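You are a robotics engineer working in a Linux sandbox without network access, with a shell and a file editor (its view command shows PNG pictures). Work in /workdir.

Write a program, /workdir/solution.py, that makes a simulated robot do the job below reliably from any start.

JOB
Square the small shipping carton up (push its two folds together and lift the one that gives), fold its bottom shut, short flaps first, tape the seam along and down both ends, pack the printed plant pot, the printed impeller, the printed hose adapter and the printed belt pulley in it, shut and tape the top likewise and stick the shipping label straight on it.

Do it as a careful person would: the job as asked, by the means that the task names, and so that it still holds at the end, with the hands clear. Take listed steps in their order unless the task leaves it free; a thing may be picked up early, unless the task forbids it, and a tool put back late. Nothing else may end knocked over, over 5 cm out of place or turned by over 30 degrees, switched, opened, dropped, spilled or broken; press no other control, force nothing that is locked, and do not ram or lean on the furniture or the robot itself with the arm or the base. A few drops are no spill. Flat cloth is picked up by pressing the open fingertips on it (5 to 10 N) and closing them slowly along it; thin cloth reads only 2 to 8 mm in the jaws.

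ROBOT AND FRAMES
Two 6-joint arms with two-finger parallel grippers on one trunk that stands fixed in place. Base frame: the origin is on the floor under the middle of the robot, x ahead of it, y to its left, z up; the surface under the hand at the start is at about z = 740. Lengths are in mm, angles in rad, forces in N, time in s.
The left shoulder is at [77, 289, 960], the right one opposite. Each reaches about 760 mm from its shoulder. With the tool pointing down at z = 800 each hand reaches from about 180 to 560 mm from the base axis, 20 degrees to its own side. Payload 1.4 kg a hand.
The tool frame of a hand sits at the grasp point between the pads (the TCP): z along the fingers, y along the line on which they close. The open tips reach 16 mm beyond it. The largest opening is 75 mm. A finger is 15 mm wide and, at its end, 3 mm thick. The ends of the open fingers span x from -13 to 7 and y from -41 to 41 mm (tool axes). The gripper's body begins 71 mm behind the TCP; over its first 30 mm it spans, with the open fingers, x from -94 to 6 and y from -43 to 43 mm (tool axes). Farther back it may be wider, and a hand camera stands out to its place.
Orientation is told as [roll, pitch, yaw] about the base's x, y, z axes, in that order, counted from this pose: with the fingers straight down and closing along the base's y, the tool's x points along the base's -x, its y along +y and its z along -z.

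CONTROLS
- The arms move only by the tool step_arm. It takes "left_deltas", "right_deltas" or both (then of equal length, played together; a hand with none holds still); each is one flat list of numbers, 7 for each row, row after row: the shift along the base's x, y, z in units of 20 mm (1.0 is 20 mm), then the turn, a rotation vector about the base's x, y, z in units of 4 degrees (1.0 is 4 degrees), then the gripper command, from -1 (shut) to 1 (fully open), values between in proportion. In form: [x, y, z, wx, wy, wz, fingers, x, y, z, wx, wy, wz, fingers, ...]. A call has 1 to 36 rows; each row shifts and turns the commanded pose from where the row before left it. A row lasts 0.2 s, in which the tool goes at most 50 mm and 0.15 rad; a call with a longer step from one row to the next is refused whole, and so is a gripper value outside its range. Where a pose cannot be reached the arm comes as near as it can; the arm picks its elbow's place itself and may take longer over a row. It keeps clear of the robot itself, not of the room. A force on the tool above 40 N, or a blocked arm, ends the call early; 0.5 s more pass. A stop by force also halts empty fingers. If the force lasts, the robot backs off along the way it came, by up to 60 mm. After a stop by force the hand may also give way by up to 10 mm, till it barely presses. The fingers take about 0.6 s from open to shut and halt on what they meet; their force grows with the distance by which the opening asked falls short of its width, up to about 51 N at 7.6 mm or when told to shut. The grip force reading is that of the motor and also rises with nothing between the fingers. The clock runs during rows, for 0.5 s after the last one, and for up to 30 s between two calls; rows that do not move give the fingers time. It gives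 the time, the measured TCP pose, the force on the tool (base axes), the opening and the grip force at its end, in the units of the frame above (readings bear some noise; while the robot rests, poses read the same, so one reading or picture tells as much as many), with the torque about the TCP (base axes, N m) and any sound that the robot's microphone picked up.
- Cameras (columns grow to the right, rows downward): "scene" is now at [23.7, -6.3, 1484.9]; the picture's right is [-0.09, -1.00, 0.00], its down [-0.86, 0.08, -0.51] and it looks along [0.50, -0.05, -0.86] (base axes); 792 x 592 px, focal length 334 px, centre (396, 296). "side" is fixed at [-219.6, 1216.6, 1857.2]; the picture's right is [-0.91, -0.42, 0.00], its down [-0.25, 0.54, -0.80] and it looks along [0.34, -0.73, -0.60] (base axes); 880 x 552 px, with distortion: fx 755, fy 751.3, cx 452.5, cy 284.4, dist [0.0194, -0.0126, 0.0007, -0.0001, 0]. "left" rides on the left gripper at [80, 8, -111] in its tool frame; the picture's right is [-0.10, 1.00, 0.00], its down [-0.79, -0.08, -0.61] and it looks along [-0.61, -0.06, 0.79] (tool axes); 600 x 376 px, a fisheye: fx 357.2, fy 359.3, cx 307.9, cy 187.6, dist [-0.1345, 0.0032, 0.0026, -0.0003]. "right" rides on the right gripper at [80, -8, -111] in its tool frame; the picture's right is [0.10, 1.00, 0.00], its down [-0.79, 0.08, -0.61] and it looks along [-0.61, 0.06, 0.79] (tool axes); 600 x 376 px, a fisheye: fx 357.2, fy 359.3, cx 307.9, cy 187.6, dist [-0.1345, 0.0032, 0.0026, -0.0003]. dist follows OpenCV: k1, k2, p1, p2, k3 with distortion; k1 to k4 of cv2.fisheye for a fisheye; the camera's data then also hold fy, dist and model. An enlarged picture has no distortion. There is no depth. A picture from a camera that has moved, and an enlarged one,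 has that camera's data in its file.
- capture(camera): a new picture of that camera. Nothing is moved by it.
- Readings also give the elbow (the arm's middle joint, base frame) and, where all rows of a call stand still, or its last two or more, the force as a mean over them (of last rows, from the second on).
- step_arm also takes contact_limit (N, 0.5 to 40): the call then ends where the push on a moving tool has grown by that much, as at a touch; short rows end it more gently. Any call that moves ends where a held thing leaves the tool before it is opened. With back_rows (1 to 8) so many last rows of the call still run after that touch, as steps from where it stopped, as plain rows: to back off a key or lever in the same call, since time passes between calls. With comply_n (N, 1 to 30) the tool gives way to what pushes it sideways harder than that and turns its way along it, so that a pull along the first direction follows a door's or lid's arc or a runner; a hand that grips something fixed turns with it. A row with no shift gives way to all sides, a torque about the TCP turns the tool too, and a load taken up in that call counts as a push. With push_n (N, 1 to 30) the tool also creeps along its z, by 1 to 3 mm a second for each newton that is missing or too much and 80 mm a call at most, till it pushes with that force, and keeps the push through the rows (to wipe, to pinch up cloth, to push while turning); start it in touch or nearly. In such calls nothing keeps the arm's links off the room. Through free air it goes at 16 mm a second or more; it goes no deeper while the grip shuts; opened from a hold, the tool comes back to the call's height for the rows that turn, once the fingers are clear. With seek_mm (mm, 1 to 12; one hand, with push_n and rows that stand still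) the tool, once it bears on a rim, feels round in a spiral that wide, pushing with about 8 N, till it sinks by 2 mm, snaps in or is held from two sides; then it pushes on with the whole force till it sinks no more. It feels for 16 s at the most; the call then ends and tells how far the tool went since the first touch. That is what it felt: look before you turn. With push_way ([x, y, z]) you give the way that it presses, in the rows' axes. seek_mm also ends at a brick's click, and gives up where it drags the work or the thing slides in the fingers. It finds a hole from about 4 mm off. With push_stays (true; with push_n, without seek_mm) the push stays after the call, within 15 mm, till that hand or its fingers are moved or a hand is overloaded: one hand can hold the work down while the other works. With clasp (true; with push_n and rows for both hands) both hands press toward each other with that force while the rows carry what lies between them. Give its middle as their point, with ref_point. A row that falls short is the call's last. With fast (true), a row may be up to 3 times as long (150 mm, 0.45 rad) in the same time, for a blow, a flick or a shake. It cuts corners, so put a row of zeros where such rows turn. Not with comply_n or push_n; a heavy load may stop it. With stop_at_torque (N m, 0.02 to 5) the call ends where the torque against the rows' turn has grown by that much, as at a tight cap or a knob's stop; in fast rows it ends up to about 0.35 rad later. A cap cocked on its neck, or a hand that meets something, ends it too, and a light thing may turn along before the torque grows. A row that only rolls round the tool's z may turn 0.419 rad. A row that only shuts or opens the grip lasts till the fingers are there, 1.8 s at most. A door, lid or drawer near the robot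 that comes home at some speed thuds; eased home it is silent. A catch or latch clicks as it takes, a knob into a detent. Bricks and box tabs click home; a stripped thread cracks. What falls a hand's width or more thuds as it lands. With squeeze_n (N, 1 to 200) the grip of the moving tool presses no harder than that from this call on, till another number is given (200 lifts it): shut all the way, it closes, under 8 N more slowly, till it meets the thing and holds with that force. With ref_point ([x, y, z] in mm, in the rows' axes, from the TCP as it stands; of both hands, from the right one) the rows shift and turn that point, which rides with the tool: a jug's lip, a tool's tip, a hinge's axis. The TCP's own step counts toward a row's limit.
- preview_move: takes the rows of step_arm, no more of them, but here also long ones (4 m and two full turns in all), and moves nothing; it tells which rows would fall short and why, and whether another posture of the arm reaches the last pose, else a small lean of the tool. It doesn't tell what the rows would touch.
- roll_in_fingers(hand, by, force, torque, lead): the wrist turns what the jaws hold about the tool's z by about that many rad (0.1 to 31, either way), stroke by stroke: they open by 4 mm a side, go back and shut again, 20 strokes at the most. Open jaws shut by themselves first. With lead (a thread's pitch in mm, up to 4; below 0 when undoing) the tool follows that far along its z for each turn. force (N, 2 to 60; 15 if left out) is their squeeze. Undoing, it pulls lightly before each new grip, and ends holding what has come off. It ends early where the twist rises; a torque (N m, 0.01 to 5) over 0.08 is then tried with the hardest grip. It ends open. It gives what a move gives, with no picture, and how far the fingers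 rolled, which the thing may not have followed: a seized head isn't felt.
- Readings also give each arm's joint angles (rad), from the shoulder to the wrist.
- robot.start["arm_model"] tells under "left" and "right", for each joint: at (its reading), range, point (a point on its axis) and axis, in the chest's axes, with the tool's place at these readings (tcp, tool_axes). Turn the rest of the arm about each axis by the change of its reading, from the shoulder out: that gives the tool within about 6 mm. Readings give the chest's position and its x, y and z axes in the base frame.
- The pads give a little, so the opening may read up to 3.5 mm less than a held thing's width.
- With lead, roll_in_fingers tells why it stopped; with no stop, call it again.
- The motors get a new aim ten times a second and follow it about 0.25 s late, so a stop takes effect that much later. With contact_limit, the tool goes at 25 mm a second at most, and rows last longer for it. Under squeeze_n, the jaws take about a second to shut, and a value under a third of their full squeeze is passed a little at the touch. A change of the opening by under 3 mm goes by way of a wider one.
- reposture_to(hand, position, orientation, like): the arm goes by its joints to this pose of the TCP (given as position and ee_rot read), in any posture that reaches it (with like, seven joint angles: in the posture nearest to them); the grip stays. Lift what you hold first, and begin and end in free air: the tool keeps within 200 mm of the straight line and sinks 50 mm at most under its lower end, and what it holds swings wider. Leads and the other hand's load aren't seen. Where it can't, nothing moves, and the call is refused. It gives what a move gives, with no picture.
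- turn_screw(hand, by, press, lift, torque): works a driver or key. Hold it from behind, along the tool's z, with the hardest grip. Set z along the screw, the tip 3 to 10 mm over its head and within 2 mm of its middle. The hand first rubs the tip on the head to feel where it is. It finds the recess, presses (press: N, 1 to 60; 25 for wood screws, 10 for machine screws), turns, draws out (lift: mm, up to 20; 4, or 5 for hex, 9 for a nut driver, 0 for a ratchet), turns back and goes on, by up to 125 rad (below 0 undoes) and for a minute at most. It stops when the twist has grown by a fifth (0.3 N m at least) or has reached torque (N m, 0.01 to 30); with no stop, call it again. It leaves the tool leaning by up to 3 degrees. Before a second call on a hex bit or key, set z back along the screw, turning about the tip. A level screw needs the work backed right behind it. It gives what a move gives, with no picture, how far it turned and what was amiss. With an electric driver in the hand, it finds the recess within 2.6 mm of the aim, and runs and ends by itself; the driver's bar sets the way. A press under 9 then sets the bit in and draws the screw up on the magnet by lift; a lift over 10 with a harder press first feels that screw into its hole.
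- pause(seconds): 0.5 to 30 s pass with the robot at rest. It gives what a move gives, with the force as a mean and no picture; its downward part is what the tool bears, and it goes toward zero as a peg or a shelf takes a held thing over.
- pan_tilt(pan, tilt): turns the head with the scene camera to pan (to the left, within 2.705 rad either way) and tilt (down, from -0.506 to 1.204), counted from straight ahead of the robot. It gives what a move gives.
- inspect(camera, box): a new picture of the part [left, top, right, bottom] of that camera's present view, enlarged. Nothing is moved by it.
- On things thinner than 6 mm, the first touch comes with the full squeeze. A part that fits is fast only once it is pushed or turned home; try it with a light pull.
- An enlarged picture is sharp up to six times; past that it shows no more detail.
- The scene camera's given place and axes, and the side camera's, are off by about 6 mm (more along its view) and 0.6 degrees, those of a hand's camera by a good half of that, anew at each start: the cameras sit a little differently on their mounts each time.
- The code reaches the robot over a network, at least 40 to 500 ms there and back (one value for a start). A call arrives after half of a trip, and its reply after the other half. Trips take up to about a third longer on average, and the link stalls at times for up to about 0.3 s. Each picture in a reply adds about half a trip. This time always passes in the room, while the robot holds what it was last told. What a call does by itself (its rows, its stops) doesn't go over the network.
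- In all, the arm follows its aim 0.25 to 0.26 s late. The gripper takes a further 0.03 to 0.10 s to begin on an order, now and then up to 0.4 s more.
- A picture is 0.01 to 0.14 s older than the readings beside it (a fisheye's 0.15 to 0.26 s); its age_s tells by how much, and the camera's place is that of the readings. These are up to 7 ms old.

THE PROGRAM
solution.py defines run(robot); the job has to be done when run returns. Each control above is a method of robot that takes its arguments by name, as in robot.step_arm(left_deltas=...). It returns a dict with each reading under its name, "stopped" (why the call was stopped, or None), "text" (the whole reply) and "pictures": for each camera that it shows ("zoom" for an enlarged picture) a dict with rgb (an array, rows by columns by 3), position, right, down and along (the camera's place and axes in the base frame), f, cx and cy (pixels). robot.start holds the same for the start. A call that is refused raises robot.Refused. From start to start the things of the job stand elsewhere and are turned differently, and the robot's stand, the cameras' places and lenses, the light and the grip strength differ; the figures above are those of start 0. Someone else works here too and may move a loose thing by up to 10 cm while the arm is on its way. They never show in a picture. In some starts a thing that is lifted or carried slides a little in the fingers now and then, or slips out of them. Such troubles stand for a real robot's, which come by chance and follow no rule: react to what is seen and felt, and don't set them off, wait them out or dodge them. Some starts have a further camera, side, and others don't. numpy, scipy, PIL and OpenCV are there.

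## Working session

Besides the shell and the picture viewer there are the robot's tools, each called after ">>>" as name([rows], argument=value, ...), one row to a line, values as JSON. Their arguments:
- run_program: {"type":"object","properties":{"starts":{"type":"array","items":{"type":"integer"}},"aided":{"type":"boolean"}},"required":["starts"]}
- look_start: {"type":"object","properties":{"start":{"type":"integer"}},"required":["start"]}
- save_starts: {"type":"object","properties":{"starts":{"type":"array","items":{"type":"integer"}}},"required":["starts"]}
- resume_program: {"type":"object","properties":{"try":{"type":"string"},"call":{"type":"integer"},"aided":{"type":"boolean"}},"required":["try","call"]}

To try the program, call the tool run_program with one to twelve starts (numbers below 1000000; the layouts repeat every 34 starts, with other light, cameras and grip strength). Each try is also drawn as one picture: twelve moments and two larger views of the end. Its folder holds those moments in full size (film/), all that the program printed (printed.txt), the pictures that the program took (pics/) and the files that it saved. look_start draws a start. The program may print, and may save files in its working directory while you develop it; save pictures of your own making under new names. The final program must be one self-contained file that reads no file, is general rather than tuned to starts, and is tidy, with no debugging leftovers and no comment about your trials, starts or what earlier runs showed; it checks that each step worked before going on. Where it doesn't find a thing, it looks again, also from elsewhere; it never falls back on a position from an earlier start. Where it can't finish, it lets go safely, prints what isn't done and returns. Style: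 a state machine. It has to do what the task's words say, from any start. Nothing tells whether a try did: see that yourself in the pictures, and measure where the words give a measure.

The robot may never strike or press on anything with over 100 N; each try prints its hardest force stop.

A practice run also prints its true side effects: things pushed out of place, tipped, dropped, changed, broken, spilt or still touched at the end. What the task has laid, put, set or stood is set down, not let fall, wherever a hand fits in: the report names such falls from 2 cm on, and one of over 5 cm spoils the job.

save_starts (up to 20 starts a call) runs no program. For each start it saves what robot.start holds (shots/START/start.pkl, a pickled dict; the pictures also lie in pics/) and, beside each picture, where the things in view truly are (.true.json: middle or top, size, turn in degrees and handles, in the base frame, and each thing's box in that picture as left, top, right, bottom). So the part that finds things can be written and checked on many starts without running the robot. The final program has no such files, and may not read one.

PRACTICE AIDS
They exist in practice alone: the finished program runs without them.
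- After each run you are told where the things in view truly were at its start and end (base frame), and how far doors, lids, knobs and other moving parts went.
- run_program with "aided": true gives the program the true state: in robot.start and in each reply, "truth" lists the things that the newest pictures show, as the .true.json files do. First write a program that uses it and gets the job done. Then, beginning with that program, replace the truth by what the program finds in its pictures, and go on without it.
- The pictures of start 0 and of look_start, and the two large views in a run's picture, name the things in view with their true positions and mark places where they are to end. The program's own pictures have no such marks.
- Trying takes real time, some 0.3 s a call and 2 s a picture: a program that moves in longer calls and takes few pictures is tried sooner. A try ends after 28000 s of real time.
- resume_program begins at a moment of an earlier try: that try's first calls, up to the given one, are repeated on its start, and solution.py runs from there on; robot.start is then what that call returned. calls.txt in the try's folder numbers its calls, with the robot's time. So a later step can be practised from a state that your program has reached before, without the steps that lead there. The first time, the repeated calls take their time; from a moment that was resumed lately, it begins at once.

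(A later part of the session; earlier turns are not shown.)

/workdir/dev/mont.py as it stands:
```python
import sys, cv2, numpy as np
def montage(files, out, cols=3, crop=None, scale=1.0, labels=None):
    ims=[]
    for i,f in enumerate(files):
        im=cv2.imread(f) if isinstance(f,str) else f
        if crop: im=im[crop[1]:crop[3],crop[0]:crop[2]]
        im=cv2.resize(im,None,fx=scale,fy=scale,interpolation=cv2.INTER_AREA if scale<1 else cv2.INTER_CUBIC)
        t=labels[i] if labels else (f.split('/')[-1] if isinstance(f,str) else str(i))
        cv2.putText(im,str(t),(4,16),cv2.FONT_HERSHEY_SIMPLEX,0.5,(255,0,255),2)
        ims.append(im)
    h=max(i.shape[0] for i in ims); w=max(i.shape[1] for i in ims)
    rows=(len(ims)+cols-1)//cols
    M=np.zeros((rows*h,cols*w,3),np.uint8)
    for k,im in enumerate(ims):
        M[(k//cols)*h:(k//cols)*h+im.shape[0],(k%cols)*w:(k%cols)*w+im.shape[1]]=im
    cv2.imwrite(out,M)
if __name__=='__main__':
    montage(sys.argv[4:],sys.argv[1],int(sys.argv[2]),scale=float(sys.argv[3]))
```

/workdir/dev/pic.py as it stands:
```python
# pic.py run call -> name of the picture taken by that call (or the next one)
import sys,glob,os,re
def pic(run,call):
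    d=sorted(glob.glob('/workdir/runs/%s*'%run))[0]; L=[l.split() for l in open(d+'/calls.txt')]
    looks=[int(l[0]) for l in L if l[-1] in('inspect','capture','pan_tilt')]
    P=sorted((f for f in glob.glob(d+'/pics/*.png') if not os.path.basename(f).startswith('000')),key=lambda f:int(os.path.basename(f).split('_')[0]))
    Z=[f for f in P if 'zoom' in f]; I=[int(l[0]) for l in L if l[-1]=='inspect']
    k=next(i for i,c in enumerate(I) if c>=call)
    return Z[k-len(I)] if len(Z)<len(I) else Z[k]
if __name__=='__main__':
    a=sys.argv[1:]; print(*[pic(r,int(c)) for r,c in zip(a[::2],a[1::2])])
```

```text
truly, at the start (base frame, mm): small shipping carton middle [519.0, 15.0, 742.0], turned -102.0 degrees; printed plant pot middle [420.0, 312.0, 764.0], turned 91.0 degrees; small shipping carton inside top [476.0, 24.0, 818.0], turned -102.0 degrees; printed impeller middle [529.0, 199.0, 753.0], turned 3.0 degrees; printed hose adapter middle [406.0, -279.0, 759.0], turned 134.0 degrees; printed belt pulley middle [431.0, -377.0, 751.0], turned -23.0 degrees; shipping label middle [636.0, 269.0, 815.0], turned -54.0 degrees; small shipping carton back bottom flap middle [402.0, -114.0, 751.0], turned to 0.0 degrees (shut 90.0, open 0.0); small shipping carton right bottom flap middle [399.0, -149.0, 744.0], turned to -0.0 degrees (shut 90.0, open 0.0); steel thumb nut middle [450.0, 600.0, 749.0], turned -90.0 degrees; cooling duct middle [455.0, 482.0, 750.0], turned -90.0 degrees; small shipping carton back wall middle [489.0, -132.0, 751.0], turned to 178.0 degrees (shut 90.0, open 0.0); small shipping carton front bottom flap middle [432.0, 33.0, 742.0], turned to 0.0 degrees (shut 90.0, open 0.0); small shipping carton left bottom flap middle [443.0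, 67.0, 748.0], turned to 0.0 degrees (shut 90.0, open 0.0); silicone heater cover middle [540.0, 470.0, 751.0], turned -90.0 degrees; small shipping carton left wall middle [526.0, 49.0, 748.0], turned to 2.0 degrees (shut 90.0, open 0.0)
truly, at the end (base frame, mm): small shipping carton middle [518.0, 2.0, 793.0], turned -38.0 degrees; printed plant pot middle [462.0, -85.0, 767.0], turned 47.0 degrees; small shipping carton inside top [470.0, -58.0, 748.0], turned -38.0 degrees; printed impeller middle [530.0, -86.0, 760.0], turned -25.0 degrees; printed hose adapter middle [460.0, -30.0, 765.0], turned -122.0 degrees; printed belt pulley middle [393.0, -28.0, 758.0], turned 130.0 degrees; shipping label middle [437.0, -75.0, 845.0], turned -127.0 degrees; small shipping carton back top flap middle [445.0, -88.0, 843.0], turned to 90.3 degrees (shut 90.0, open 0.0)
truly, parts that move: small shipping carton back bottom flap turns from 90 (shut) to 0 (open) degrees: 0 at the start, -1.5 to 90.8 on the way, 89.9 at the end; small shipping carton right bottom flap turns from 90 (shut) to 0 (open) degrees: -0 at the start, -0 to 172 on the way, 89.8 at the end; small shipping carton back wall turns from 90 (shut) to 0 (open) degrees: 178 at the start, 45 to 178 on the way, 89.3 at the end; small shipping carton front bottom flap turns from 90 (shut) to 0 (open) degrees: 0 at the start, -0.1 to 91 on the way, 89.9 at the end; small shipping carton left bottom flap turns from 90 (shut) to 0 (open) degrees: 0 at the start, 0 to 154.7 on the way, 89.7 at the end; small shipping carton left wall turns from 90 (shut) to 0 (open) degrees: 2 at the start, 2 to 135 on the way, 90.7 at the end; small shipping carton left top flap turns from 90 (shut) to 0 (open) degrees: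 0 at the start, -19 to 156.1 on the way, 94.7 at the end; small shipping carton front top flap turns from 90 (shut) to 0 (open) degrees: 0 at the start, -24.3 to 90.5 on the way, 90.4 at the end

start 63: the program ran to its end; ended at 1201 s after 648 calls; force stops 0; side effects: none; picture: runs/123_start63/film.png
truly, at the start (base frame, mm): small shipping carton middle [408.0, 20.0, 742.0], turned -96.0 degrees; printed plant pot middle [310.0, 241.0, 764.0], turned 17.0 degrees; small shipping carton inside top [363.0, 24.0, 818.0], turned -96.0 degrees; printed impeller middle [427.0, 212.0, 753.0], turned 54.0 degrees; printed hose adapter middle [334.0, -298.0, 759.0], turned -17.0 degrees; printed belt pulley middle [320.0, -457.0, 751.0], turned 52.0 degrees; shipping label middle [600.0, 269.0, 815.0], turned -28.0 degrees; small shipping carton back bottom flap middle [304.0, -120.0, 751.0], turned to 0.0 degrees (shut 90.0, open 0.0); cooling duct middle [355.0, 482.0, 750.0], turned -90.0 degrees; steel thumb nut middle [350.0, 600.0, 749.0], turned -90.0 degrees; small shipping carton back wall middle [392.0, -130.0, 751.0], turned to 178.0 degrees (shut 90.0, open 0.0); silicone heater cover middle [440.0, 470.0, 751.0], turned -90.0 degrees; small shipping carton back top flap middle [481.0, -139.0, 751.0], turned to 0.0 degrees (shut 90.0, open 0.0); small shipping carton front bottom flap middle [319.0, 29.0, 742.0], turned to 0.0 degrees (shut 90.0, open 0.0); clogged nozzle middle [520.0, 484.0, 764.0], turned -90.0 degrees; new nozzle middle [520.0, 436.0, 764.0], turned -90.0 degrees
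truly, at the end (base frame, mm): small shipping carton middle [497.0, -12.0, 792.0], turned -35.0 degrees; printed plant pot middle [447.0, -102.0, 767.0], turned -8.0 degrees; small shipping carton inside top [453.0, -75.0, 748.0], turned -35.0 degrees; printed impeller middle [525.0, -105.0, 761.0], turned 32.0 degrees; printed hose adapter middle [448.0, -52.0, 765.0], turned 117.0 degrees; printed belt pulley middle [374.0, -49.0, 759.0], turned -129.0 degrees; shipping label middle [590.0, 232.0, 795.0], turned -28.0 degrees; small shipping carton back top flap middle [432.0, -108.0, 843.0], turned to 90.4 degrees (shut 90.0, open 0.0)
truly, parts that move: small shipping carton back bottom flap turns from 90 (shut) to 0 (open) degrees: 0 at the start, -2 to 91.2 on the way, 90 at the end; small shipping carton back wall turns from 90 (shut) to 0 (open) degrees: 178 at the start, 45 to 178 on the way, 90.5 at the end; small shipping carton back top flap turns from 90 (shut) to 0 (open) degrees: 0 at the start, -27.6 to 90.5 on the way, 90.4 at the end; small shipping carton front bottom flap turns from 90 (shut) to 0 (open) degrees: 0 at the start, -0.1 to 91.5 on the way, 90 at the end; small shipping carton left wall turns from 90 (shut) to 0 (open) degrees: 2 at the start, 2 to 135 on the way, 89.5 at the end; small shipping carton left bottom flap turns from 90 (shut) to 0 (open) degrees: 0 at the start, 0 to 172 on the way, 90.2 at the end; small shipping carton left top flap turns from 90 (shut) to 0 (open) degrees: 0 at the start, -20.8 to 154.1 on the way, 93.1 at the end; small shipping carton front top flap turns from 90 (shut) to 0 (open) degrees: 0 at the start, -27.1 to 90.4 on the way, 90.3 at the end

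start 64: the program ran to its end; ended at 1476 s after 637 calls; force stops 0; side effects: none; picture: runs/123_start64/film.png
truly, at the start (base frame, mm): small shipping carton middle [501.0, 45.0, 742.0], turned -92.0 degrees; printed plant pot middle [660.0, 181.0, 764.0], turned -81.0 degrees; small shipping carton inside top [456.0, 47.0, 818.0], turned -92.0 degrees; printed impeller middle [442.0, 273.0, 753.0], turned -7.0 degrees; printed hose adapter middle [331.0, -218.0, 759.0], turned -2.0 degrees; printed belt pulley middle [346.0, -390.0, 751.0], turned -31.0 degrees; shipping label middle [592.0, 307.0, 815.0], turned -45.0 degrees; small shipping carton back bottom flap middle [406.0, -101.0, 751.0], turned to 0.0 degrees (shut 90.0, open 0.0); small shipping carton left bottom flap middle [417.0, 84.0, 748.0], turned to 0.0 degrees (shut 90.0, open 0.0); small shipping carton front bottom flap middle [412.0, 49.0, 742.0], turned to 0.0 degrees (shut 90.0, open 0.0); small shipping carton back wall middle [495.0, -104.0, 751.0], turned to 178.0 degrees (shut 90.0, open 0.0); small shipping carton left wall middle [502.0, 80.0, 748.0], turned to 2.0 degrees (shut 90.0, open 0.0); small shipping carton back top flap middle [584.0, -108.0, 751.0], turned to 0.0 degrees (shut 90.0, open 0.0); small shipping carton left top flap middle [587.0, 77.0, 748.0], turned to 0.0 degrees (shut 90.0, open 0.0); label feeder middle [611.0, 326.0, 777.0], turned -45.0 degrees; small shipping carton front top flap middle [590.0, 42.0, 742.0], turned to 0.0 degrees (shut 90.0, open 0.0)
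truly, at the end (base frame, mm): small shipping carton middle [512.0, -28.0, 792.0], turned -39.0 degrees; printed plant pot middle [457.0, -117.0, 769.0], turned -121.0 degrees; small shipping carton inside top [464.0, -88.0, 748.0], turned -39.0 degrees; printed impeller middle [527.0, -125.0, 760.0], turned -38.0 degrees; printed hose adapter middle [464.0, -65.0, 764.0], turned 123.0 degrees; printed belt pulley middle [403.0, -80.0, 758.0], turned 138.0 degrees; shipping label middle [454.0, -98.0, 845.0], turned -128.0 degrees; small shipping carton back top flap middle [443.0, -121.0, 843.0], turned to 90.3 degrees (shut 90.0, open 0.0); small shipping carton right top flap middle [523.0, -136.0, 839.0], turned to 90.5 degrees (shut 90.0, open 0.0)
truly, parts that move: small shipping carton back bottom flap turns from 90 (shut) to 0 (open) degrees: 0 at the start, -4.2 to 90.9 on the way, 90 at the end; small shipping carton left bottom flap turns from 90 (shut) to 0 (open) degrees: 0 at the start, 0 to 170.8 on the way, 89.7 at the end; small shipping carton front bottom flap turns from 90 (shut) to 0 (open) degrees: 0 at the start, -0.1 to 90.9 on the way, 90 at the end; small shipping carton back wall turns from 90 (shut) to 0 (open) degrees: 178 at the start, 45 to 178 on the way, 91.5 at the end; small shipping carton left wall turns from 90 (shut) to 0 (open) degrees: 2 at the start, 2 to 135 on the way, 88.5 at the end; small shipping carton back top flap turns from 90 (shut) to 0 (open) degrees: 0 at the start, -25 to 90.4 on the way, 90.3 at the end; small shipping carton left top flap turns from 90 (shut) to 0 (open) degrees: 0 at the start, -25.8 to 156 on the way, 94.6 at the end; small shipping carton front top flap turns from 90 (shut) to 0 (open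) degrees: 0 at the start, -13.1 to 90.5 on the way, 90.3 at the end

start 65: the program ran to its end; ended at 1161 s after 546 calls; force stops 0; side effects: none; picture: runs/123_start65/film.png
truly, at the start (base frame, mm): small shipping carton middle [483.0, 105.0, 742.0], turned -80.0 degrees; printed plant pot middle [435.0, 426.0, 764.0], turned 39.0 degrees; small shipping carton inside top [439.0, 98.0, 818.0], turned -80.0 degrees; printed impeller middle [597.0, 308.0, 753.0], turned 121.0 degrees; printed hose adapter middle [422.0, -204.0, 759.0], turned -44.0 degrees; printed belt pulley middle [439.0, -329.0, 751.0], turned -127.0 degrees; shipping label middle [714.0, 372.0, 815.0], turned -83.0 degrees; small shipping carton left bottom flap middle [393.0, 126.0, 748.0], turned to 0.0 degrees (shut 90.0, open 0.0); small shipping carton left wall middle [477.0, 140.0, 748.0], turned to 2.0 degrees (shut 90.0, open 0.0); small shipping carton back bottom flap middle [420.0, -57.0, 751.0], turned to 0.0 degrees (shut 90.0, open 0.0); small shipping carton front bottom flap middle [395.0, 91.0, 742.0], turned to 0.0 degrees (shut 90.0, open 0.0); small shipping carton left top flap middle [560.0, 154.0, 748.0], turned to 0.0 degrees (shut 90.0, open 0.0); small shipping carton back wall middle [507.0, -42.0, 751.0], turned to 178.0 degrees (shut 90.0, open 0.0); small shipping carton front top flap middle [570.0, 120.0, 742.0], turned to 0.0 degrees (shut 90.0, open 0.0); cooling duct middle [455.0, 582.0, 750.0], turned -90.0 degrees; small shipping carton back top flap middle [595.0, -28.0, 751.0], turned to 0.0 degrees (shut 90.0, open 0.0)
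truly, at the end (base frame, mm): small shipping carton middle [564.0, 3.0, 792.0], turned -48.0 degrees; printed plant pot middle [495.0, -65.0, 767.0], turned -30.0 degrees; small shipping carton inside top [507.0, -48.0, 748.0], turned -48.0 degrees; printed impeller middle [561.0, -90.0, 760.0], turned 79.0 degrees; printed hose adapter middle [509.0, -14.0, 765.0], turned 114.0 degrees; printed belt pulley middle [443.0, -10.0, 758.0], turned 40.0 degrees; shipping label middle [493.0, -59.0, 846.0], turned -141.0 degrees
truly, parts that move: small shipping carton left bottom flap turns from 90 (shut) to 0 (open) degrees: 0 at the start, 0 to 172 on the way, 89.7 at the end; small shipping carton left wall turns from 90 (shut) to 0 (open) degrees: 2 at the start, 2 to 135 on the way, 87.5 at the end; small shipping carton back bottom flap turns from 90 (shut) to 0 (open) degrees: 0 at the start, -1.8 to 90.6 on the way, 90 at the end; small shipping carton front bottom flap turns from 90 (shut) to 0 (open) degrees: 0 at the start, -0.2 to 91 on the way, 90 at the end; small shipping carton left top flap turns from 90 (shut) to 0 (open) degrees: 0 at the start, -20.8 to 156.1 on the way, 94.6 at the end; small shipping carton back wall turns from 90 (shut) to 0 (open) degrees: 178 at the start, 45 to 178 on the way, 92.5 at the end; small shipping carton front top flap turns from 90 (shut) to 0 (open) degrees: 0 at the start, -14.7 to 90.3 on the way, 90.2 at the end; small shipping carton back top flap turns from 90 (shut) to 0 (open) degrees: 0 at the start, -27.4 to 90.6 on the way, 90.4 at the end

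start 66: the program ran to its end; ended at 1132 s after 566 calls; force stops 0; side effects: none; picture: runs/123_start66/film.png
truly, at the start (base frame, mm): small shipping carton middle [530.0, 85.0, 742.0], turned -90.0 degrees; printed plant pot middle [456.0, 413.0, 764.0], turned 123.0 degrees; small shipping carton inside top [485.0, 85.0, 818.0], turned -90.0 degrees; printed impeller middle [458.0, 316.0, 753.0], turned 130.0 degrees; printed hose adapter middle [439.0, -221.0, 759.0], turned -166.0 degrees; printed belt pulley middle [422.0, -345.0, 751.0], turned -42.0 degrees; shipping label middle [642.0, 307.0, 815.0], turned -45.0 degrees; cooling duct middle [455.0, 532.0, 750.0], turned -90.0 degrees; steel thumb nut middle [450.0, 650.0, 749.0], turned -90.0 degrees; small shipping carton back bottom flap middle [441.0, -65.0, 751.0], turned to 0.0 degrees (shut 90.0, open 0.0); silicone heater cover middle [540.0, 520.0, 751.0], turned -90.0 degrees; small shipping carton front bottom flap middle [441.0, 85.0, 742.0], turned to 0.0 degrees (shut 90.0, open 0.0); small shipping carton left bottom flap middle [445.0, 120.0, 748.0], turned to 0.0 degrees (shut 90.0, open 0.0); small shipping carton back wall middle [530.0, -65.0, 751.0], turned to 178.0 degrees (shut 90.0, open 0.0); clogged nozzle middle [620.0, 534.0, 764.0], turned -90.0 degrees; new nozzle middle [620.0, 486.0, 764.0], turned -90.0 degrees
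truly, at the end (base frame, mm): small shipping carton middle [536.0, 5.0, 792.0], turned -35.0 degrees; printed plant pot middle [491.0, -84.0, 769.0], turned 69.0 degrees; small shipping carton inside top [492.0, -58.0, 748.0], turned -35.0 degrees; printed impeller middle [560.0, -85.0, 760.0], turned 97.0 degrees; printed hose adapter middle [479.0, -27.0, 765.0], turned -120.0 degrees; printed belt pulley middle [415.0, -34.0, 758.0], turned 171.0 degrees; shipping label middle [471.0, -73.0, 845.0], turned -125.0 degrees; small shipping carton back top flap middle [468.0, -88.0, 843.0], turned to 90.4 degrees (shut 90.0, open 0.0)
truly, parts that move: small shipping carton back bottom flap turns from 90 (shut) to 0 (open) degrees: 0 at the start, 0 to 90.8 on the way, 90 at the end; small shipping carton front bottom flap turns from 90 (shut) to 0 (open) degrees: 0 at the start, -0.1 to 91.1 on the way, 90 at the end; small shipping carton left bottom flap turns from 90 (shut) to 0 (open) degrees: 0 at the start, 0 to 159.6 on the way, 89.7 at the end; small shipping carton back wall turns from 90 (shut) to 0 (open) degrees: 178 at the start, 45 to 178 on the way, 89.6 at the end; small shipping carton back top flap turns from 90 (shut) to 0 (open) degrees: 0 at the start, -25.3 to 90.6 on the way, 90.4 at the end; small shipping carton left wall turns from 90 (shut) to 0 (open) degrees: 2 at the start, 2 to 135 on the way, 90.4 at the end; small shipping carton front top flap turns from 90 (shut) to 0 (open) degrees: 0 at the start, -27.1 to 90.4 on the way, 90.3 at the end; small shipping carton left top flap turns from 90 (shut) to 0 (open) degrees: 0 at the start, -21.2 to 156 on the way, 94.8 at the end

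start 67: the program ran to its end; ended at 1227 s after 592 calls; force stops 0; side effects: none; picture: runs/123_start67/film.png
truly, at the start (base frame, mm): small shipping carton middle [420.0, -11.0, 742.0], turned -106.0 degrees; printed plant pot middle [387.0, 293.0, 764.0], turned 133.0 degrees; small shipping carton inside top [378.0, 1.0, 818.0], turned -106.0 degrees; printed impeller middle [388.0, 194.0, 753.0], turned -158.0 degrees; printed hose adapter middle [340.0, -305.0, 759.0], turned -96.0 degrees; printed belt pulley middle [306.0, -462.0, 751.0], turned -92.0 degrees; shipping label middle [581.0, 305.0, 815.0], turned -28.0 degrees; small shipping carton back bottom flap middle [294.0, -131.0, 751.0], turned to 0.0 degrees (shut 90.0, open 0.0); small shipping carton back wall middle [379.0, -155.0, 751.0], turned to 178.0 degrees (shut 90.0, open 0.0); small shipping carton left bottom flap middle [349.0, 46.0, 748.0], turned to 0.0 degrees (shut 90.0, open 0.0); small shipping carton front bottom flap middle [335.0, 14.0, 742.0], turned to 0.0 degrees (shut 90.0, open 0.0); small shipping carton left wall middle [430.0, 23.0, 748.0], turned to 2.0 degrees (shut 90.0, open 0.0); small shipping carton back top flap middle [464.0, -180.0, 751.0], turned to 0.0 degrees (shut 90.0, open 0.0); small shipping carton front top flap middle [506.0, -36.0, 742.0], turned to 0.0 degrees (shut 90.0, open 0.0); small shipping carton left top flap middle [512.0, -1.0, 748.0], turned to 0.0 degrees (shut 90.0, open 0.0); label feeder middle [594.0, 328.0, 777.0], turned -28.0 degrees
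truly, at the end (base frame, mm): small shipping carton middle [476.0, -26.0, 792.0], turned -37.0 degrees; printed plant pot middle [436.0, -118.0, 770.0], turned 98.0 degrees; small shipping carton inside top [429.0, -87.0, 748.0], turned -37.0 degrees; printed impeller middle [499.0, -122.0, 760.0], turned -163.0 degrees; printed hose adapter middle [423.0, -56.0, 765.0], turned 49.0 degrees; printed belt pulley middle [360.0, -61.0, 758.0], turned 98.0 degrees; shipping label middle [411.0, -101.0, 845.0], turned -127.0 degrees; small shipping carton back top flap middle [406.0, -118.0, 843.0], turned to 90.3 degrees (shut 90.0, open 0.0); small shipping carton right top flap middle [488.0, -132.0, 839.0], turned to 90.5 degrees (shut 90.0, open 0.0)
truly, parts that move: small shipping carton back bottom flap turns from 90 (shut) to 0 (open) degrees: 0 at the start, -1.1 to 91 on the way, 90 at the end; small shipping carton back wall turns from 90 (shut) to 0 (open) degrees: 178 at the start, 45 to 178 on the way, 90.4 at the end; small shipping carton left bottom flap turns from 90 (shut) to 0 (open) degrees: 0 at the start, 0 to 158.3 on the way, 89.7 at the end; small shipping carton front bottom flap turns from 90 (shut) to 0 (open) degrees: 0 at the start, -0.1 to 91 on the way, 90 at the end; small shipping carton left wall turns from 90 (shut) to 0 (open) degrees: 2 at the start, 2 to 135 on the way, 89.6 at the end; small shipping carton back top flap turns from 90 (shut) to 0 (open) degrees: 0 at the start, -26.6 to 90.5 on the way, 90.3 at the end; small shipping carton front top flap turns from 90 (shut) to 0 (open) degrees: 0 at the start, -23.6 to 90.5 on the way, 90.3 at the end; small shipping carton left top flap turns from 90 (shut) to 0 (open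) degrees: 0 at the start, -19 to 156 on the way, 94.7 at the end
```

```bash
cd /workdir && ./rs 123 | cut -c1-200
```

```text
=== 123_start35: make_room: the move ended early: stopped in row 3 (left hand): the force on the tool passed its limit at 42 N (the readings ar|make_room: the move ended early: stopped in row 5 (left 
=== 123_start37: The job is done.
=== 123_start40: tape: the move ended early: stopped in row 2 (right hand): the held thing left the tool; the commanded pose is now the measure|The job is done.
=== 123_start46: pack: the move ended early: stopped in row 5 (right hand): the held thing left the tool; the commanded pose is now the measure|The job is done.
=== 123_start47: make_room: the left hand cannot reach [653. -55. 820.]|make_room: the plant pot was not under the hand|crease_short_flaps: a short flap did not give|tape: the move ended early: stoppe
=== 123_start58: fold_long_flaps: the move ended early: a pose was out of reach|tape: the move ended early: stopped in row 10 (right hand): the held thing left the tool; the commanded pose is now the 
=== 123_start59: tape: the move ended early: a pose was out of reach|pack: the move ended early: stopped in row 2 (left hand): the force on the tool passed its limit at 50 N (the readings are fro|pack
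=== 123_start63: fetch_label: the label was not gripped|3 fetch_label: the label was not found|== stopped
=== 123_start64: pack: the move ended early: stopped in row 5 (left hand): the held thing left the tool; the commanded pose is now the measured|fold_long_flaps: the move ended early: a pose was out of
=== 123_start65: The job is done.
=== 123_start66: pack: the impeller was not under the hand|The job is done.
=== 123_start67: fetch_gun: the move ended early: a pose was out of reach|The job is done.
```

```bash
cd /workdir && ./lf 123 start63 "fetch_label" | cut -c1-260 | head -70; for s in 47 59 64 58 67; do echo "--- $s"; grep "^##\|^!" runs/123_start$s/log.txt | cut -c1-220; done
```

```text
=== /workdir/runs/123_start63
== fetch_label call 555
   > find_label #556 600,270,-119 | 600,269,815 y-28.0 t0
#557 1111s fetch_labe:880 tra |l 593,256,859 e3,3,6 F-6,5,2
#563 1119s fetch_labe:882 fet |l 565,206,839 e2,1,6 F-7,7,2
#564 1120s fetch_labe:885 fet |l 561,203,829 e3,0,8 F2,-1,2 w36.0
#565 1121s fetch_labe:886 set |l 558,203,822 e3,0,7 F-6,6,4 w36.0
#566 1123s fetch_labe:887 fet |l 579,228,814 e3,0,11 F0,-1,1 w36.0
#567 1124s fetch_labe:888 fin |l 580,228,819 e4,0,16 F2,0,1
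#568 1125s fetch_labe:891 fin |l 580,230,816 e3,2,13 F0,0,0 w36.0
#569 1126s fetch_labe:892 fet |l 559,205,822 e2,2,1 F-6,7,0 w36.0
#570 1127s fetch_labe:885 fet |l 560,205,825 e2,1,1 F-3,3,-1 w36.0
#571 1128s fetch_labe:886 set |l 559,204,825 e3,1,3 F-1,2,-1 w36.0
#572 1129s fetch_labe:887 fet |l 584,233,817 e2,0,9 F-2,2,0 w36.0
#573 1130s fetch_labe:888 fin |l 584,234,819 e2,1,11 F-2,2,1
#574 1131s fetch_labe:891 fin |l 584,234,819 e2,1,11 F-1,1,0 w36.0
#575 1133s fetch_labe:892 fet |l 558,206,825 e0,3,1 F0,0,-1 w36.0
#576 1134s fetch_labe:885 fet |l 558,207,826 e0,3,0 F-1,1,-1 w36.0
#577 1134s fetch_labe:886 set |l 560,205,829 e2,3,3 F-2,2,0 w36.0
#578 1136s fetch_labe:887 fet |l 588,237,822 e1,0,13 F3,-4,-1 w36.0
#579 1137s fetch_labe:888 fin |l 588,237,821 e1,0,11 F-3,1,1
#580 1138s fetch_labe:891 fin |l 588,238,824 e1,1,15 F-2,1,1 w36.0
#581 1140s fetch_labe:892 fet |l 559,207,826 e1,3,0 F0,0,-1 w36.0
#582 1141s fetch_labe:885 fet |l 559,207,829 e1,2,1 F4,-3,-4 w36.0
#583 1141s fetch_labe:886 set |l 558,205,830 e1,3,2 F-3,2,1 w36.0
#584 1143s fetch_labe:887 fet |l 592,242,819 e1,-1,10 F6,-6,-2 w36.0
#585 1144s fetch_labe:888 fin |l 591,239,815 e0,-4,6 F-2,0,2
#586 1145s fetch_labe:891 fin |l 592,241,822 e1,-2,13 F-1,0,1 w36.0
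#587 1147s fetch_labe:892 fet |l 559,208,827 e1,4,-1 F-1,3,-1 w36.0
##  fetch_label: the label was not gripped
== recover call 587
#589 1151s draw_back:120 dra |l 554,204,874 e1,3,-2 F-1,1,-4 w36.0
#590 1154s let_go:101 tra |l 396,302,1225 e2,2,5 F3,-2,6 w36.0
#592 1156s let_go:101 tra |r 391,-300,1223 e-3,0,3 F2,1,5 w55.8
#594 1158s let_go:107 tra |l 394,300,1219 e0,0,-1 F2,2,6 w36.0 |r 393,-300,1221 e-1,0,1 F0,1,-2 w55.8
== fetch_label call 594
   > find_label #595 None | 590,232,795 y-28.0 t75
   > find_label #596 None | 590,232,795 y-28.0 t75
   > find_label #598 None | 590,232,795 y-28.0 t75
   > find_label #600 None | 590,232,795 y-28.0 t75
   > find_label #602 None | 590,232,795 y-28.0 t75
   > find_label #604 None | 590,232,795 y-28.0 t75
   > find_label #606 None | 590,232,795 y-28.0 t75
##  fetch_label: the label was not found
== recover call 606
#608 1169s let_go:101 tra |l 394,300,1219 e0,0,-1 F0,0,1 w36.0
#610 1170s let_go:101 tra |r 393,-300,1221 e-1,0,1 F-1,0,-1 w55.8
#612 1172s let_go:107 tra |l 394,301,1219 e0,1,-1 F-1,-2,0 w36.0 |r 393,-300,1221 e0,0,1 F0,0,1 w55.8
== fetch_label call 612
   > find_label #613 None | 590,232,795 y-28.0 t75
   > find_label #614 None | 590,232,795 y-28.0 t75
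   > find_label #616 None | 590,232,795 y-28.0 t75
   > find_label #618 None | 590,232,795 y-28.0 t75
   > find_label #620 None | 590,232,795 y-28.0 t75
   > find_label #622 None | 590,232,795 y-28.0 t75
   > find_label #624 None | 590,232,795 y-28.0 t75
##  fetch_label: the label was not found
== recover call 624
#626 1183s let_go:101 tra |l 394,300,1220 e0,0,0 F0,2,-1 w36.0
#628 1185s let_go:101 tra |r 394,-300,1220 e0,0,0 F1,0,0 w55.8
#630 1186s let_go:107 tra |l 394,300,1220 e0,0,0 F1,1,0 w36.0 |r 394,-300,1219 e0,0,-1 F0,1,2 w55.8
== fetch_label call 630
   > find_label #631 None | 590,232,795 y-28.0 t75
   > find_label #632 None | 590,232,795 y-28.0 t75
   > find_label #634 None | 590,232,795 y-28.0 t75
   > find_label #636 None | 590,232,795 y-28.0 t75
   > find_label #638 None | 590,232,795 y-28.0 t75
   > find_label #640 None | 590,232,795 y-28.0 t75
   > find_label #642 None | 590,232,795 y-28.0 t75
##  fetch_label: the label was not found
--- 47
##  make_room: the left hand cannot reach [653. -55. 820.]
##  make_room: the plant pot was not under the hand
##  crease_short_flaps: a short flap did not give
##  tape: the move ended early: stopped in row 10 (right hand): the held thing left the tool; the commanded pose is now the measured one
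##  The job is done.
--- 59
##  tape: the move ended early: a pose was out of reach
##  pack: the move ended early: stopped in row 2 (left hand): the force on the tool passed its limit at 50 N (the readings are from after the stop); the commanded pose is now the measured one
##  pack: the move ended early: stopped in row 10 (left hand): the held thing left the tool; the commanded pose is now the measured one
##  The job is done.
--- 64
##  pack: the move ended early: stopped in row 5 (left hand): the held thing left the tool; the commanded pose is now the measured one
##  fold_long_flaps: the move ended early: a pose was out of reach
##  return_gun: the move ended early: a pose was out of reach
##  The job is done.
--- 58
##  fold_long_flaps: the move ended early: a pose was out of reach
##  tape: the move ended early: stopped in row 10 (right hand): the held thing left the tool; the commanded pose is now the measured one
##  The job is done.
--- 67
##  fetch_gun: the move ended early: a pose was out of reach
##  The job is done.
```

```bash
cd /workdir && sed -n '/== fetch_label call 555/,/== recover call 587/p' runs/123_start63/log.txt | cut -c1-250 | head -24; grep -n "def label_aim" -A14 src/40_poses.py; grep -n "def feeder_aim" -A8 src/40_poses.py; grep -n "def best_label_grip" -A14 src/*.py; grep -n "LABEL" src/10_things.py; python3 dev/mont.py view/a.png 2 1 $(python3 dev/pic.py 123_start63 556 123_start63 595)
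```

```text
== fetch_label call 555
   > find_label #556 600,270,-119 | 600,269,815 y-28.0 t0
#557 1111s fetch_labe:880 tra |l 593,256,859 e3,3,6 F-6,5,2 w0.0
#558 1113s fetch_labe:881 tou |l 593,255,831 e3,2,8 F-2,1,0 w0.0
#559 1114s fetch_labe:881 tou |l 592,255,824 e2,2,7 F-3,2,0 w0.0
#560 1115s fetch_labe:881 tou |l 594,254,818 e4,1,7 F-3,2,1 w0.0
#561 1116s fetch_labe:881 tou |l 595,254,814 e5,1,9 F0,0,1 w0.0
#562 1117s fetch_labe:881 tou |l 595,253,814 e5,0,12 F-4,2,2 w0.0
#563 1119s fetch_labe:882 fet |l 565,206,839 e2,1,6 F-7,7,2 w0.0
#564 1120s fetch_labe:885 fet |l 561,203,829 e3,0,8 F2,-1,2 w36.0
#565 1121s fetch_labe:886 set |l 558,203,822 e3,0,7 F-6,6,4 w36.0
#566 1123s fetch_labe:887 fet |l 579,228,814 e3,0,11 F0,-1,1 w36.0
#567 1124s fetch_labe:888 fin |l 580,228,819 e4,0,16 F2,0,1 w0.0
#568 1125s fetch_labe:891 fin |l 580,230,816 e3,2,13 F0,0,0 w36.0
#569 1126s fetch_labe:892 fet |l 559,205,822 e2,2,1 F-6,7,0 w36.0
#570 1127s fetch_labe:885 fet |l 560,205,825 e2,1,1 F-3,3,-1 w36.0
#571 1128s fetch_labe:886 set |l 559,204,825 e3,1,3 F-1,2,-1 w36.0
#572 1129s fetch_labe:887 fet |l 584,233,817 e2,0,9 F-2,2,0 w36.0
#573 1130s fetch_labe:888 fin |l 584,234,819 e2,1,11 F-2,2,1 w0.0
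#574 1131s fetch_labe:891 fin |l 584,234,819 e2,1,11 F-1,1,0 w36.0
#575 1133s fetch_labe:892 fet |l 558,206,825 e0,3,1 F0,0,-1 w36.0
#576 1134s fetch_labe:885 fet |l 558,207,826 e0,3,0 F-1,1,-1 w36.0
#577 1134s fetch_labe:886 set |l 560,205,829 e2,3,3 F-2,2,0 w36.0
#578 1136s fetch_labe:887 fet |l 588,237,822 e1,0,13 F3,-4,-1 w36.0
187:def label_aim(label, height, skew, tilt, depth=13, opening=None):
188-    """The left fingers above and below the label's free end, at an angle to its length; the label dips by the tilt."""
189-    way = heading(label.yaw + 180 + skew)
190-    tool = rot(label.across, tilt) @ axes(way, cross(Z, way))
191-    return fingertip(label.at(LABEL_LENGTH / 2, 0, height) + depth * way, tool, opening)
192-
193-
194-def feeder_aim(label, skew, tilt):
195-    """The shut fingertips 18 mm over the feeder's top, turned as for taking the label."""
196-    return label_aim(label, LABEL_HEIGHT + 18, skew, tilt, 0, SHUT).shifted(-38 * label.along)
197-
198-
199-def label_burden(skew):
200-    return Burden(np.r_[rot(Y, -skew) @ vec(0, 0, 45), 50][None], 0, np.zeros(3))
201-
194:def feeder_aim(label, skew, tilt):
195-    """The shut fingertips 18 mm over the feeder's top, turned as for taking the label."""
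196-    return label_aim(label, LABEL_HEIGHT + 18, skew, tilt, 0, SHUT).shifted(-38 * label.along)
197-
198-
199-def label_burden(skew):
200-    return Burden(np.r_[rot(Y, -skew) @ vec(0, 0, 45), 50][None], 0, np.zeros(3))
201-
202-
src/50_plan.py:108:def best_label_grip(label, obstacles):
src/50_plan.py-109-    """The angle to the label's length and the tilt at which the left hand takes it best."""
src/50_plan.py-110-    def cost(choice):
src/50_plan.py-111-        grip = label_aim(label, LABEL_HEIGHT, *choice, opening=36)
src/50_plan.py-112-        poses = [("left", aim) for aim in (feeder_aim(label, *choice), grip, grip.back(40), grip.shifted(70 * label.along + 60 * Z))]
src/50_plan.py-113-        return Sweep(poses).cost(obstacles, 10, 30) + (choice[0] / 3) ** 2 + (choice[1] / 2) ** 2
src/50_plan.py-114-
src/50_plan.py-115-    return cheapest(cost, [(skew, tilt) for skew in range(-50, 51, 5) for tilt in (10, 20, 30, 40, 50)])[0]
src/50_plan.py-116-
src/50_plan.py-117-
src/50_plan.py-118-def best_plan(scene):
src/50_plan.py-119-    """The stations and the gun vie for the room on the right, so the stations also try giving way to likely spots of the gun."""
src/50_plan.py-120-    first = Plan(scene, None)
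src/50_plan.py-121-    guns = {first.parking, first.parking_spot(np.vstack([first.later, cloud(scene.carton, FLAT_LOW, FLAT_HIGH)])), scene.gun}
src/50_plan.py-122-    return min([first] + [Plan(scene, gun) for gun in guns], key=Plan.cost)
72:LABEL_LENGTH, LABEL_WIDTH, LABEL_HEIGHT, LABEL_AHEAD = 114.0, 76.0, 75.0, 26.0
73:LABEL = corners((-LABEL_LENGTH / 2, -LABEL_WIDTH / 2, 0), (LABEL_LENGTH / 2, LABEL_WIDTH / 2, 0))
```

View /workdir/view/a.png

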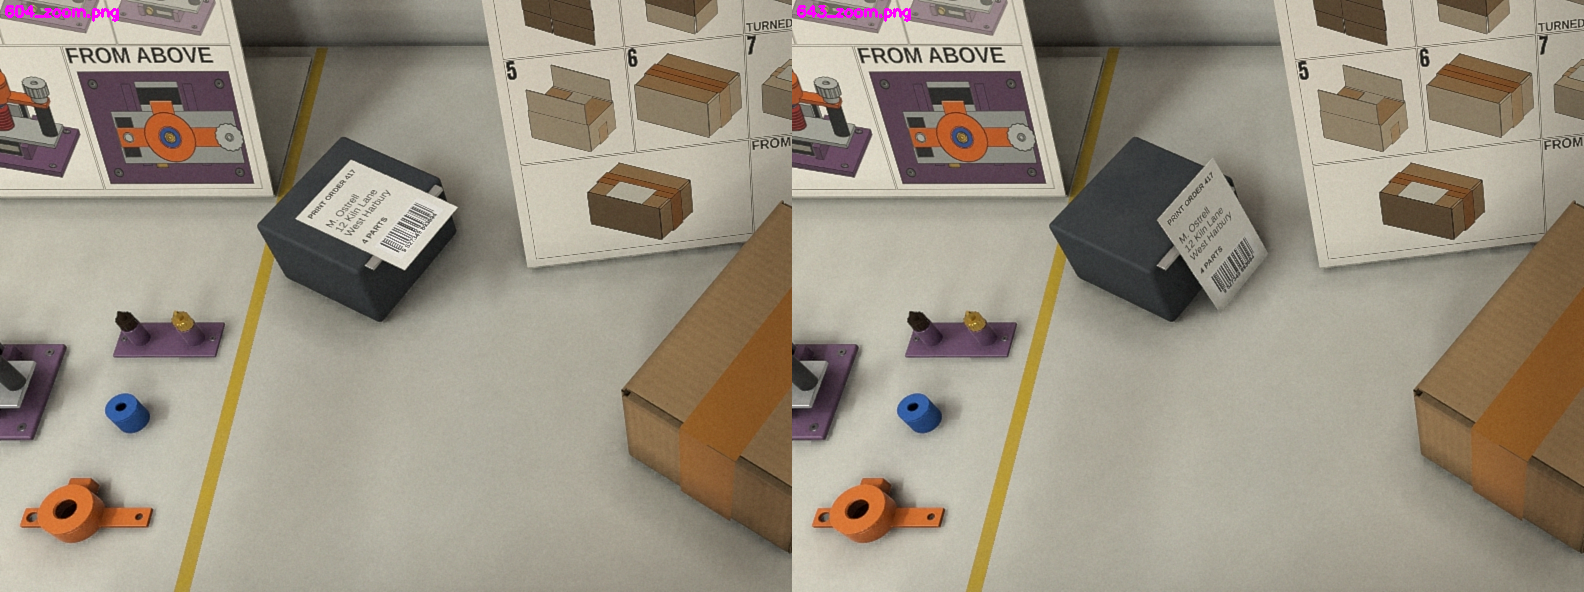

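```bash
cd /workdir && for d in runs/12[23]_start*; do echo -n "$(basename $d): "; sed -n '/== fetch_label/,/== smooth_label/p' $d/log.txt | grep -E "fetch_labe:[0-9]+ fin|stick_labe.* tra" | sed -E 's/.*\|l ([-0-9,]+) e([-0-9,]+) F[-0-9,]+ (w[0-9.]+).*/\3 e\2/' | tr '\n' ';' | cut -c1-150; echo; done; sed -n '/    def fingers/,/    def [a-z]/p' src/30_arms.py;  sed -n '/    def width/,/    def [a-z]/p' src/30_arms.py; sed -n '/    def touch/,/    def [a-z]/p' src/30_arms.py; sed -n '/    def settle/,/    def [a-z]/p' src/30_arms.py; sed -n 72,84p src/10_things.py
```

```text
122_start34: w0.2 e2,0,3;w0.2 e5,2,2;#516 1136s stick_labe:916 tra |r 484,-127,894 e1,-7,6 F-7,0,-2 w0.0;w8.3 e4,0,-3;

122_start35: 
122_start36: w0.1 e-1,-4,6;w0.0 e-1,-2,4;#550 1143s stick_labe:916 tra |r 439,-130,896 e3,1,8 F-1,0,0 w0.0;w8.0 e-1,-1,0;

122_start40: 
122_start47: 
122_start49: w3.7 e1,-1,-3;w35.6 e3,-1,8;w0.2 e-1,0,4;w0.2 e3,1,-1;#579 1307s stick_labe:916 tra |r 467,-135,890 e3,-3,2 F0,-1,0 w0.0;w8.6 e2,-3,-1;

122_start50: w0.4 e3,-1,2;w0.4 e1,1,-1;#583 1150s stick_labe:916 tra |r 459,-128,894 e0,-4,6 F-10,-3,-2 w0.0;w8.5 e2,1,-6;

122_start51: w0.2 e1,-1,4;w0.2 e5,2,1;#603 1217s stick_labe:916 tra |r 463,-122,886 e1,0,-2 F-11,-2,-2 w0.0;w8.5 e2,-1,0;

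122_start56: w0.0 e2,-1,2;w36.0 e2,1,4;w0.1 e2,-2,2;w0.1 e5,-1,1;#641 1501s stick_labe:916 tra |r 493,-102,890 e2,-1,2 F-9,-2,-1 w0.0;w8.3 e3,0,-3;

122_start60: w0.0 e0,0,7;w36.2 e0,0,6;w0.3 e-1,0,3;w0.3 e2,3,-2;#568 1130s stick_labe:916 tra |r 486,-112,890 e0,-3,2 F-10,-3,-2 w0.0;w8.6 e1,0,-1;

122_start61: w0.0 e0,-2,6;w36.0 e1,-1,6;w0.2 e-1,-2,3;w0.2 e1,1,-2;#629 1207s stick_labe:916 tra |r 482,-105,891 e-1,0,3 F-1,0,1 w0.0;w8.2 e0,-2,-3;

122_start62: w0.3 e1,0,8;w0.3 e0,0,-1;#547 1225s stick_labe:916 tra |r 455,-161,889 e1,-1,1 F6,-1,1 w0.0;w8.4 e0,-1,-2;

123_start35: 
123_start37: w0.0 e1,-1,4;w36.1 e1,-1,4;w0.0 e1,-2,4;w36.1 e3,-1,5;w0.0 e1,-2,3;w36.1 e3,-1,7;w0.3 e1,-4,6;w0.3 e5,2,4;#579 1326s stick_labe:924 tra |r 469,-104,89

123_start40: w0.3 e-1,0,2;w0.3 e-1,3,0;#536 1079s stick_labe:924 tra |r 422,-174,888 e-4,1,0 F1,0,1 w0.0;w8.5 e0,0,-2;

123_start46: w0.0 e1,-3,2;w36.0 e1,-2,2;w0.0 e0,-3,-1;w36.0 e1,-3,-1;w0.3 e0,-2,-1;w0.3 e4,-2,-2;#612 1272s stick_labe:924 tra |r 487,-98,890 e-4,-5,2 F-12,-2,-2 w

123_start47: w0.2 e-1,3,6;w0.2 e0,0,2;#651 1312s stick_labe:924 tra |r 505,-130,886 e0,-2,-2 F-6,-2,-1 w0.0;w8.6 e1,-1,-1;

123_start58: w0.3 e0,-2,0;w0.3 e3,1,2;#561 1192s stick_labe:924 tra |r 497,-103,892 e4,-3,4 F3,0,1 w0.0;w8.6 e1,0,1;

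123_start59: w0.0 e-1,-1,2;w35.9 e-1,-2,1;w0.0 e-1,-2,2;w35.9 e0,-2,4;w0.3 e1,-2,2;w0.3 e3,-1,2;#706 1412s stick_labe:924 tra |r 409,-158,894 e3,-1,6 F2,1,3 w0.0;w

123_start63: w0.0 e4,0,16;w36.0 e3,2,13;w0.0 e2,1,11;w36.0 e2,1,11;w0.0 e1,0,11;w36.0 e1,1,15;w0.0 e0,-4,6;w36.0 e1,-2,13;

123_start64: w0.2 e0,-1,2;w0.2 e-1,-1,-1;#614 1420s stick_labe:924 tra |r 480,-123,888 e1,-2,0 F-5,0,-1 w0.0;w8.5 e1,-2,0;

123_start65: w0.3 e3,-1,5;w0.3 e6,3,8;#523 1112s stick_labe:924 tra |r 518,-90,891 e3,-4,3 F-8,-2,-1 w0.0;w8.7 e4,1,3;

123_start66: w0.0 e1,-1,3;w36.0 e1,1,3;w0.0 e0,0,2;w36.0 e1,1,2;w0.1 e0,-1,2;w0.1 e2,-1,1;#543 1085s stick_labe:924 tra |r 503,-101,888 e4,-6,0 F-13,-2,-2 w0.0;w8.

123_start67: w0.0 e-7,-4,5;w36.0 e-5,-2,4;w0.0 e-7,-4,3;w36.0 e-5,-4,5;w0.3 e-8,-4,2;w0.3 e-4,-4,-3;#567 1175s stick_labe:924 tra |r 441,-127,891 e1,-2,3 F0,-1,0 w

    def fingers(self, hand, opening, squeeze=200):
        """Opens or shuts the fingers and gives their width."""
        self.move(squeeze=squeeze, **{hand: self.aim[hand].opened(opening)})
        return self.width(hand)

    def beyond(self, hand, aim, point=None):
    def width(self, hand):
        return float(self.reading[hand + "_gripper_width"])

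    def spheres(self, hand):
    def touch(self, most=30, **feelers):
        """Feels along a way from an aim, for each hand (aim, way), till the tool bears on something.

        The command leads by a little more than friction makes the tool lag, and a tool that does not follow it is in touch.
        Gives how far along the way that is.
        """
        depths, leads, lags = dict.fromkeys(feelers, 0.0), dict.fromkeys(feelers, 10.0), dict.fromkeys(feelers, 11.0)
        for step in range(18):
            self.move(4, **{hand: aim.free().shifted((depths[hand] + leads[hand]) * way) for hand, (aim, way) in feelers.items()})
            found = {hand: self.beyond(hand, aim) @ way for hand, (aim, way) in feelers.items()}
            if step and all(abs(found[hand] - depths[hand]) < 2.5 for hand in feelers):
                return found
            if max(found.values()) > most:
                break
            lags = {hand: min(lags[hand], depths[hand] + leads[hand] - found[hand]) for hand in feelers}
            depths, leads = found, {hand: max(10, lag + 6) for hand, lag in lags.items()}
        raise Trouble("nothing was felt where it should be")

    def settle(self, hand):
    def settle(self, hand):
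        """Takes out what the tool, in free air, has come to rest off its aim."""
        aim = self.aim[hand]
        error = aim.position - self.pose(hand).position
        if norm(error) > 2:
            self.move(**{hand: aim.shifted(.8 * error)})

    def resync(self, hand):
LABEL_LENGTH, LABEL_WIDTH, LABEL_HEIGHT, LABEL_AHEAD = 114.0, 76.0, 75.0, 26.0
LABEL = corners((-LABEL_LENGTH / 2, -LABEL_WIDTH / 2, 0), (LABEL_LENGTH / 2, LABEL_WIDTH / 2, 0))


def feeder_boxes(spot):
    return [Box(spot, (-59, -60, 0), (59, 60, 76)), Box(spot, (59, -39, 60), (84, 39, 78))]


# The instruction board leans back along its x; it is known by its brown pictures (to the left, up, radius).
BOARD_LEAN = 25
BOARD_PICTURES = ((148, 226, 28), (50, 228, 32), (-48, 228, 30), (-147, 228, 33), (148, 140, 35), (50, 142, 38),
                  (-49, 132, 34), (100, 52, 39), (-99, 50, 42))
```

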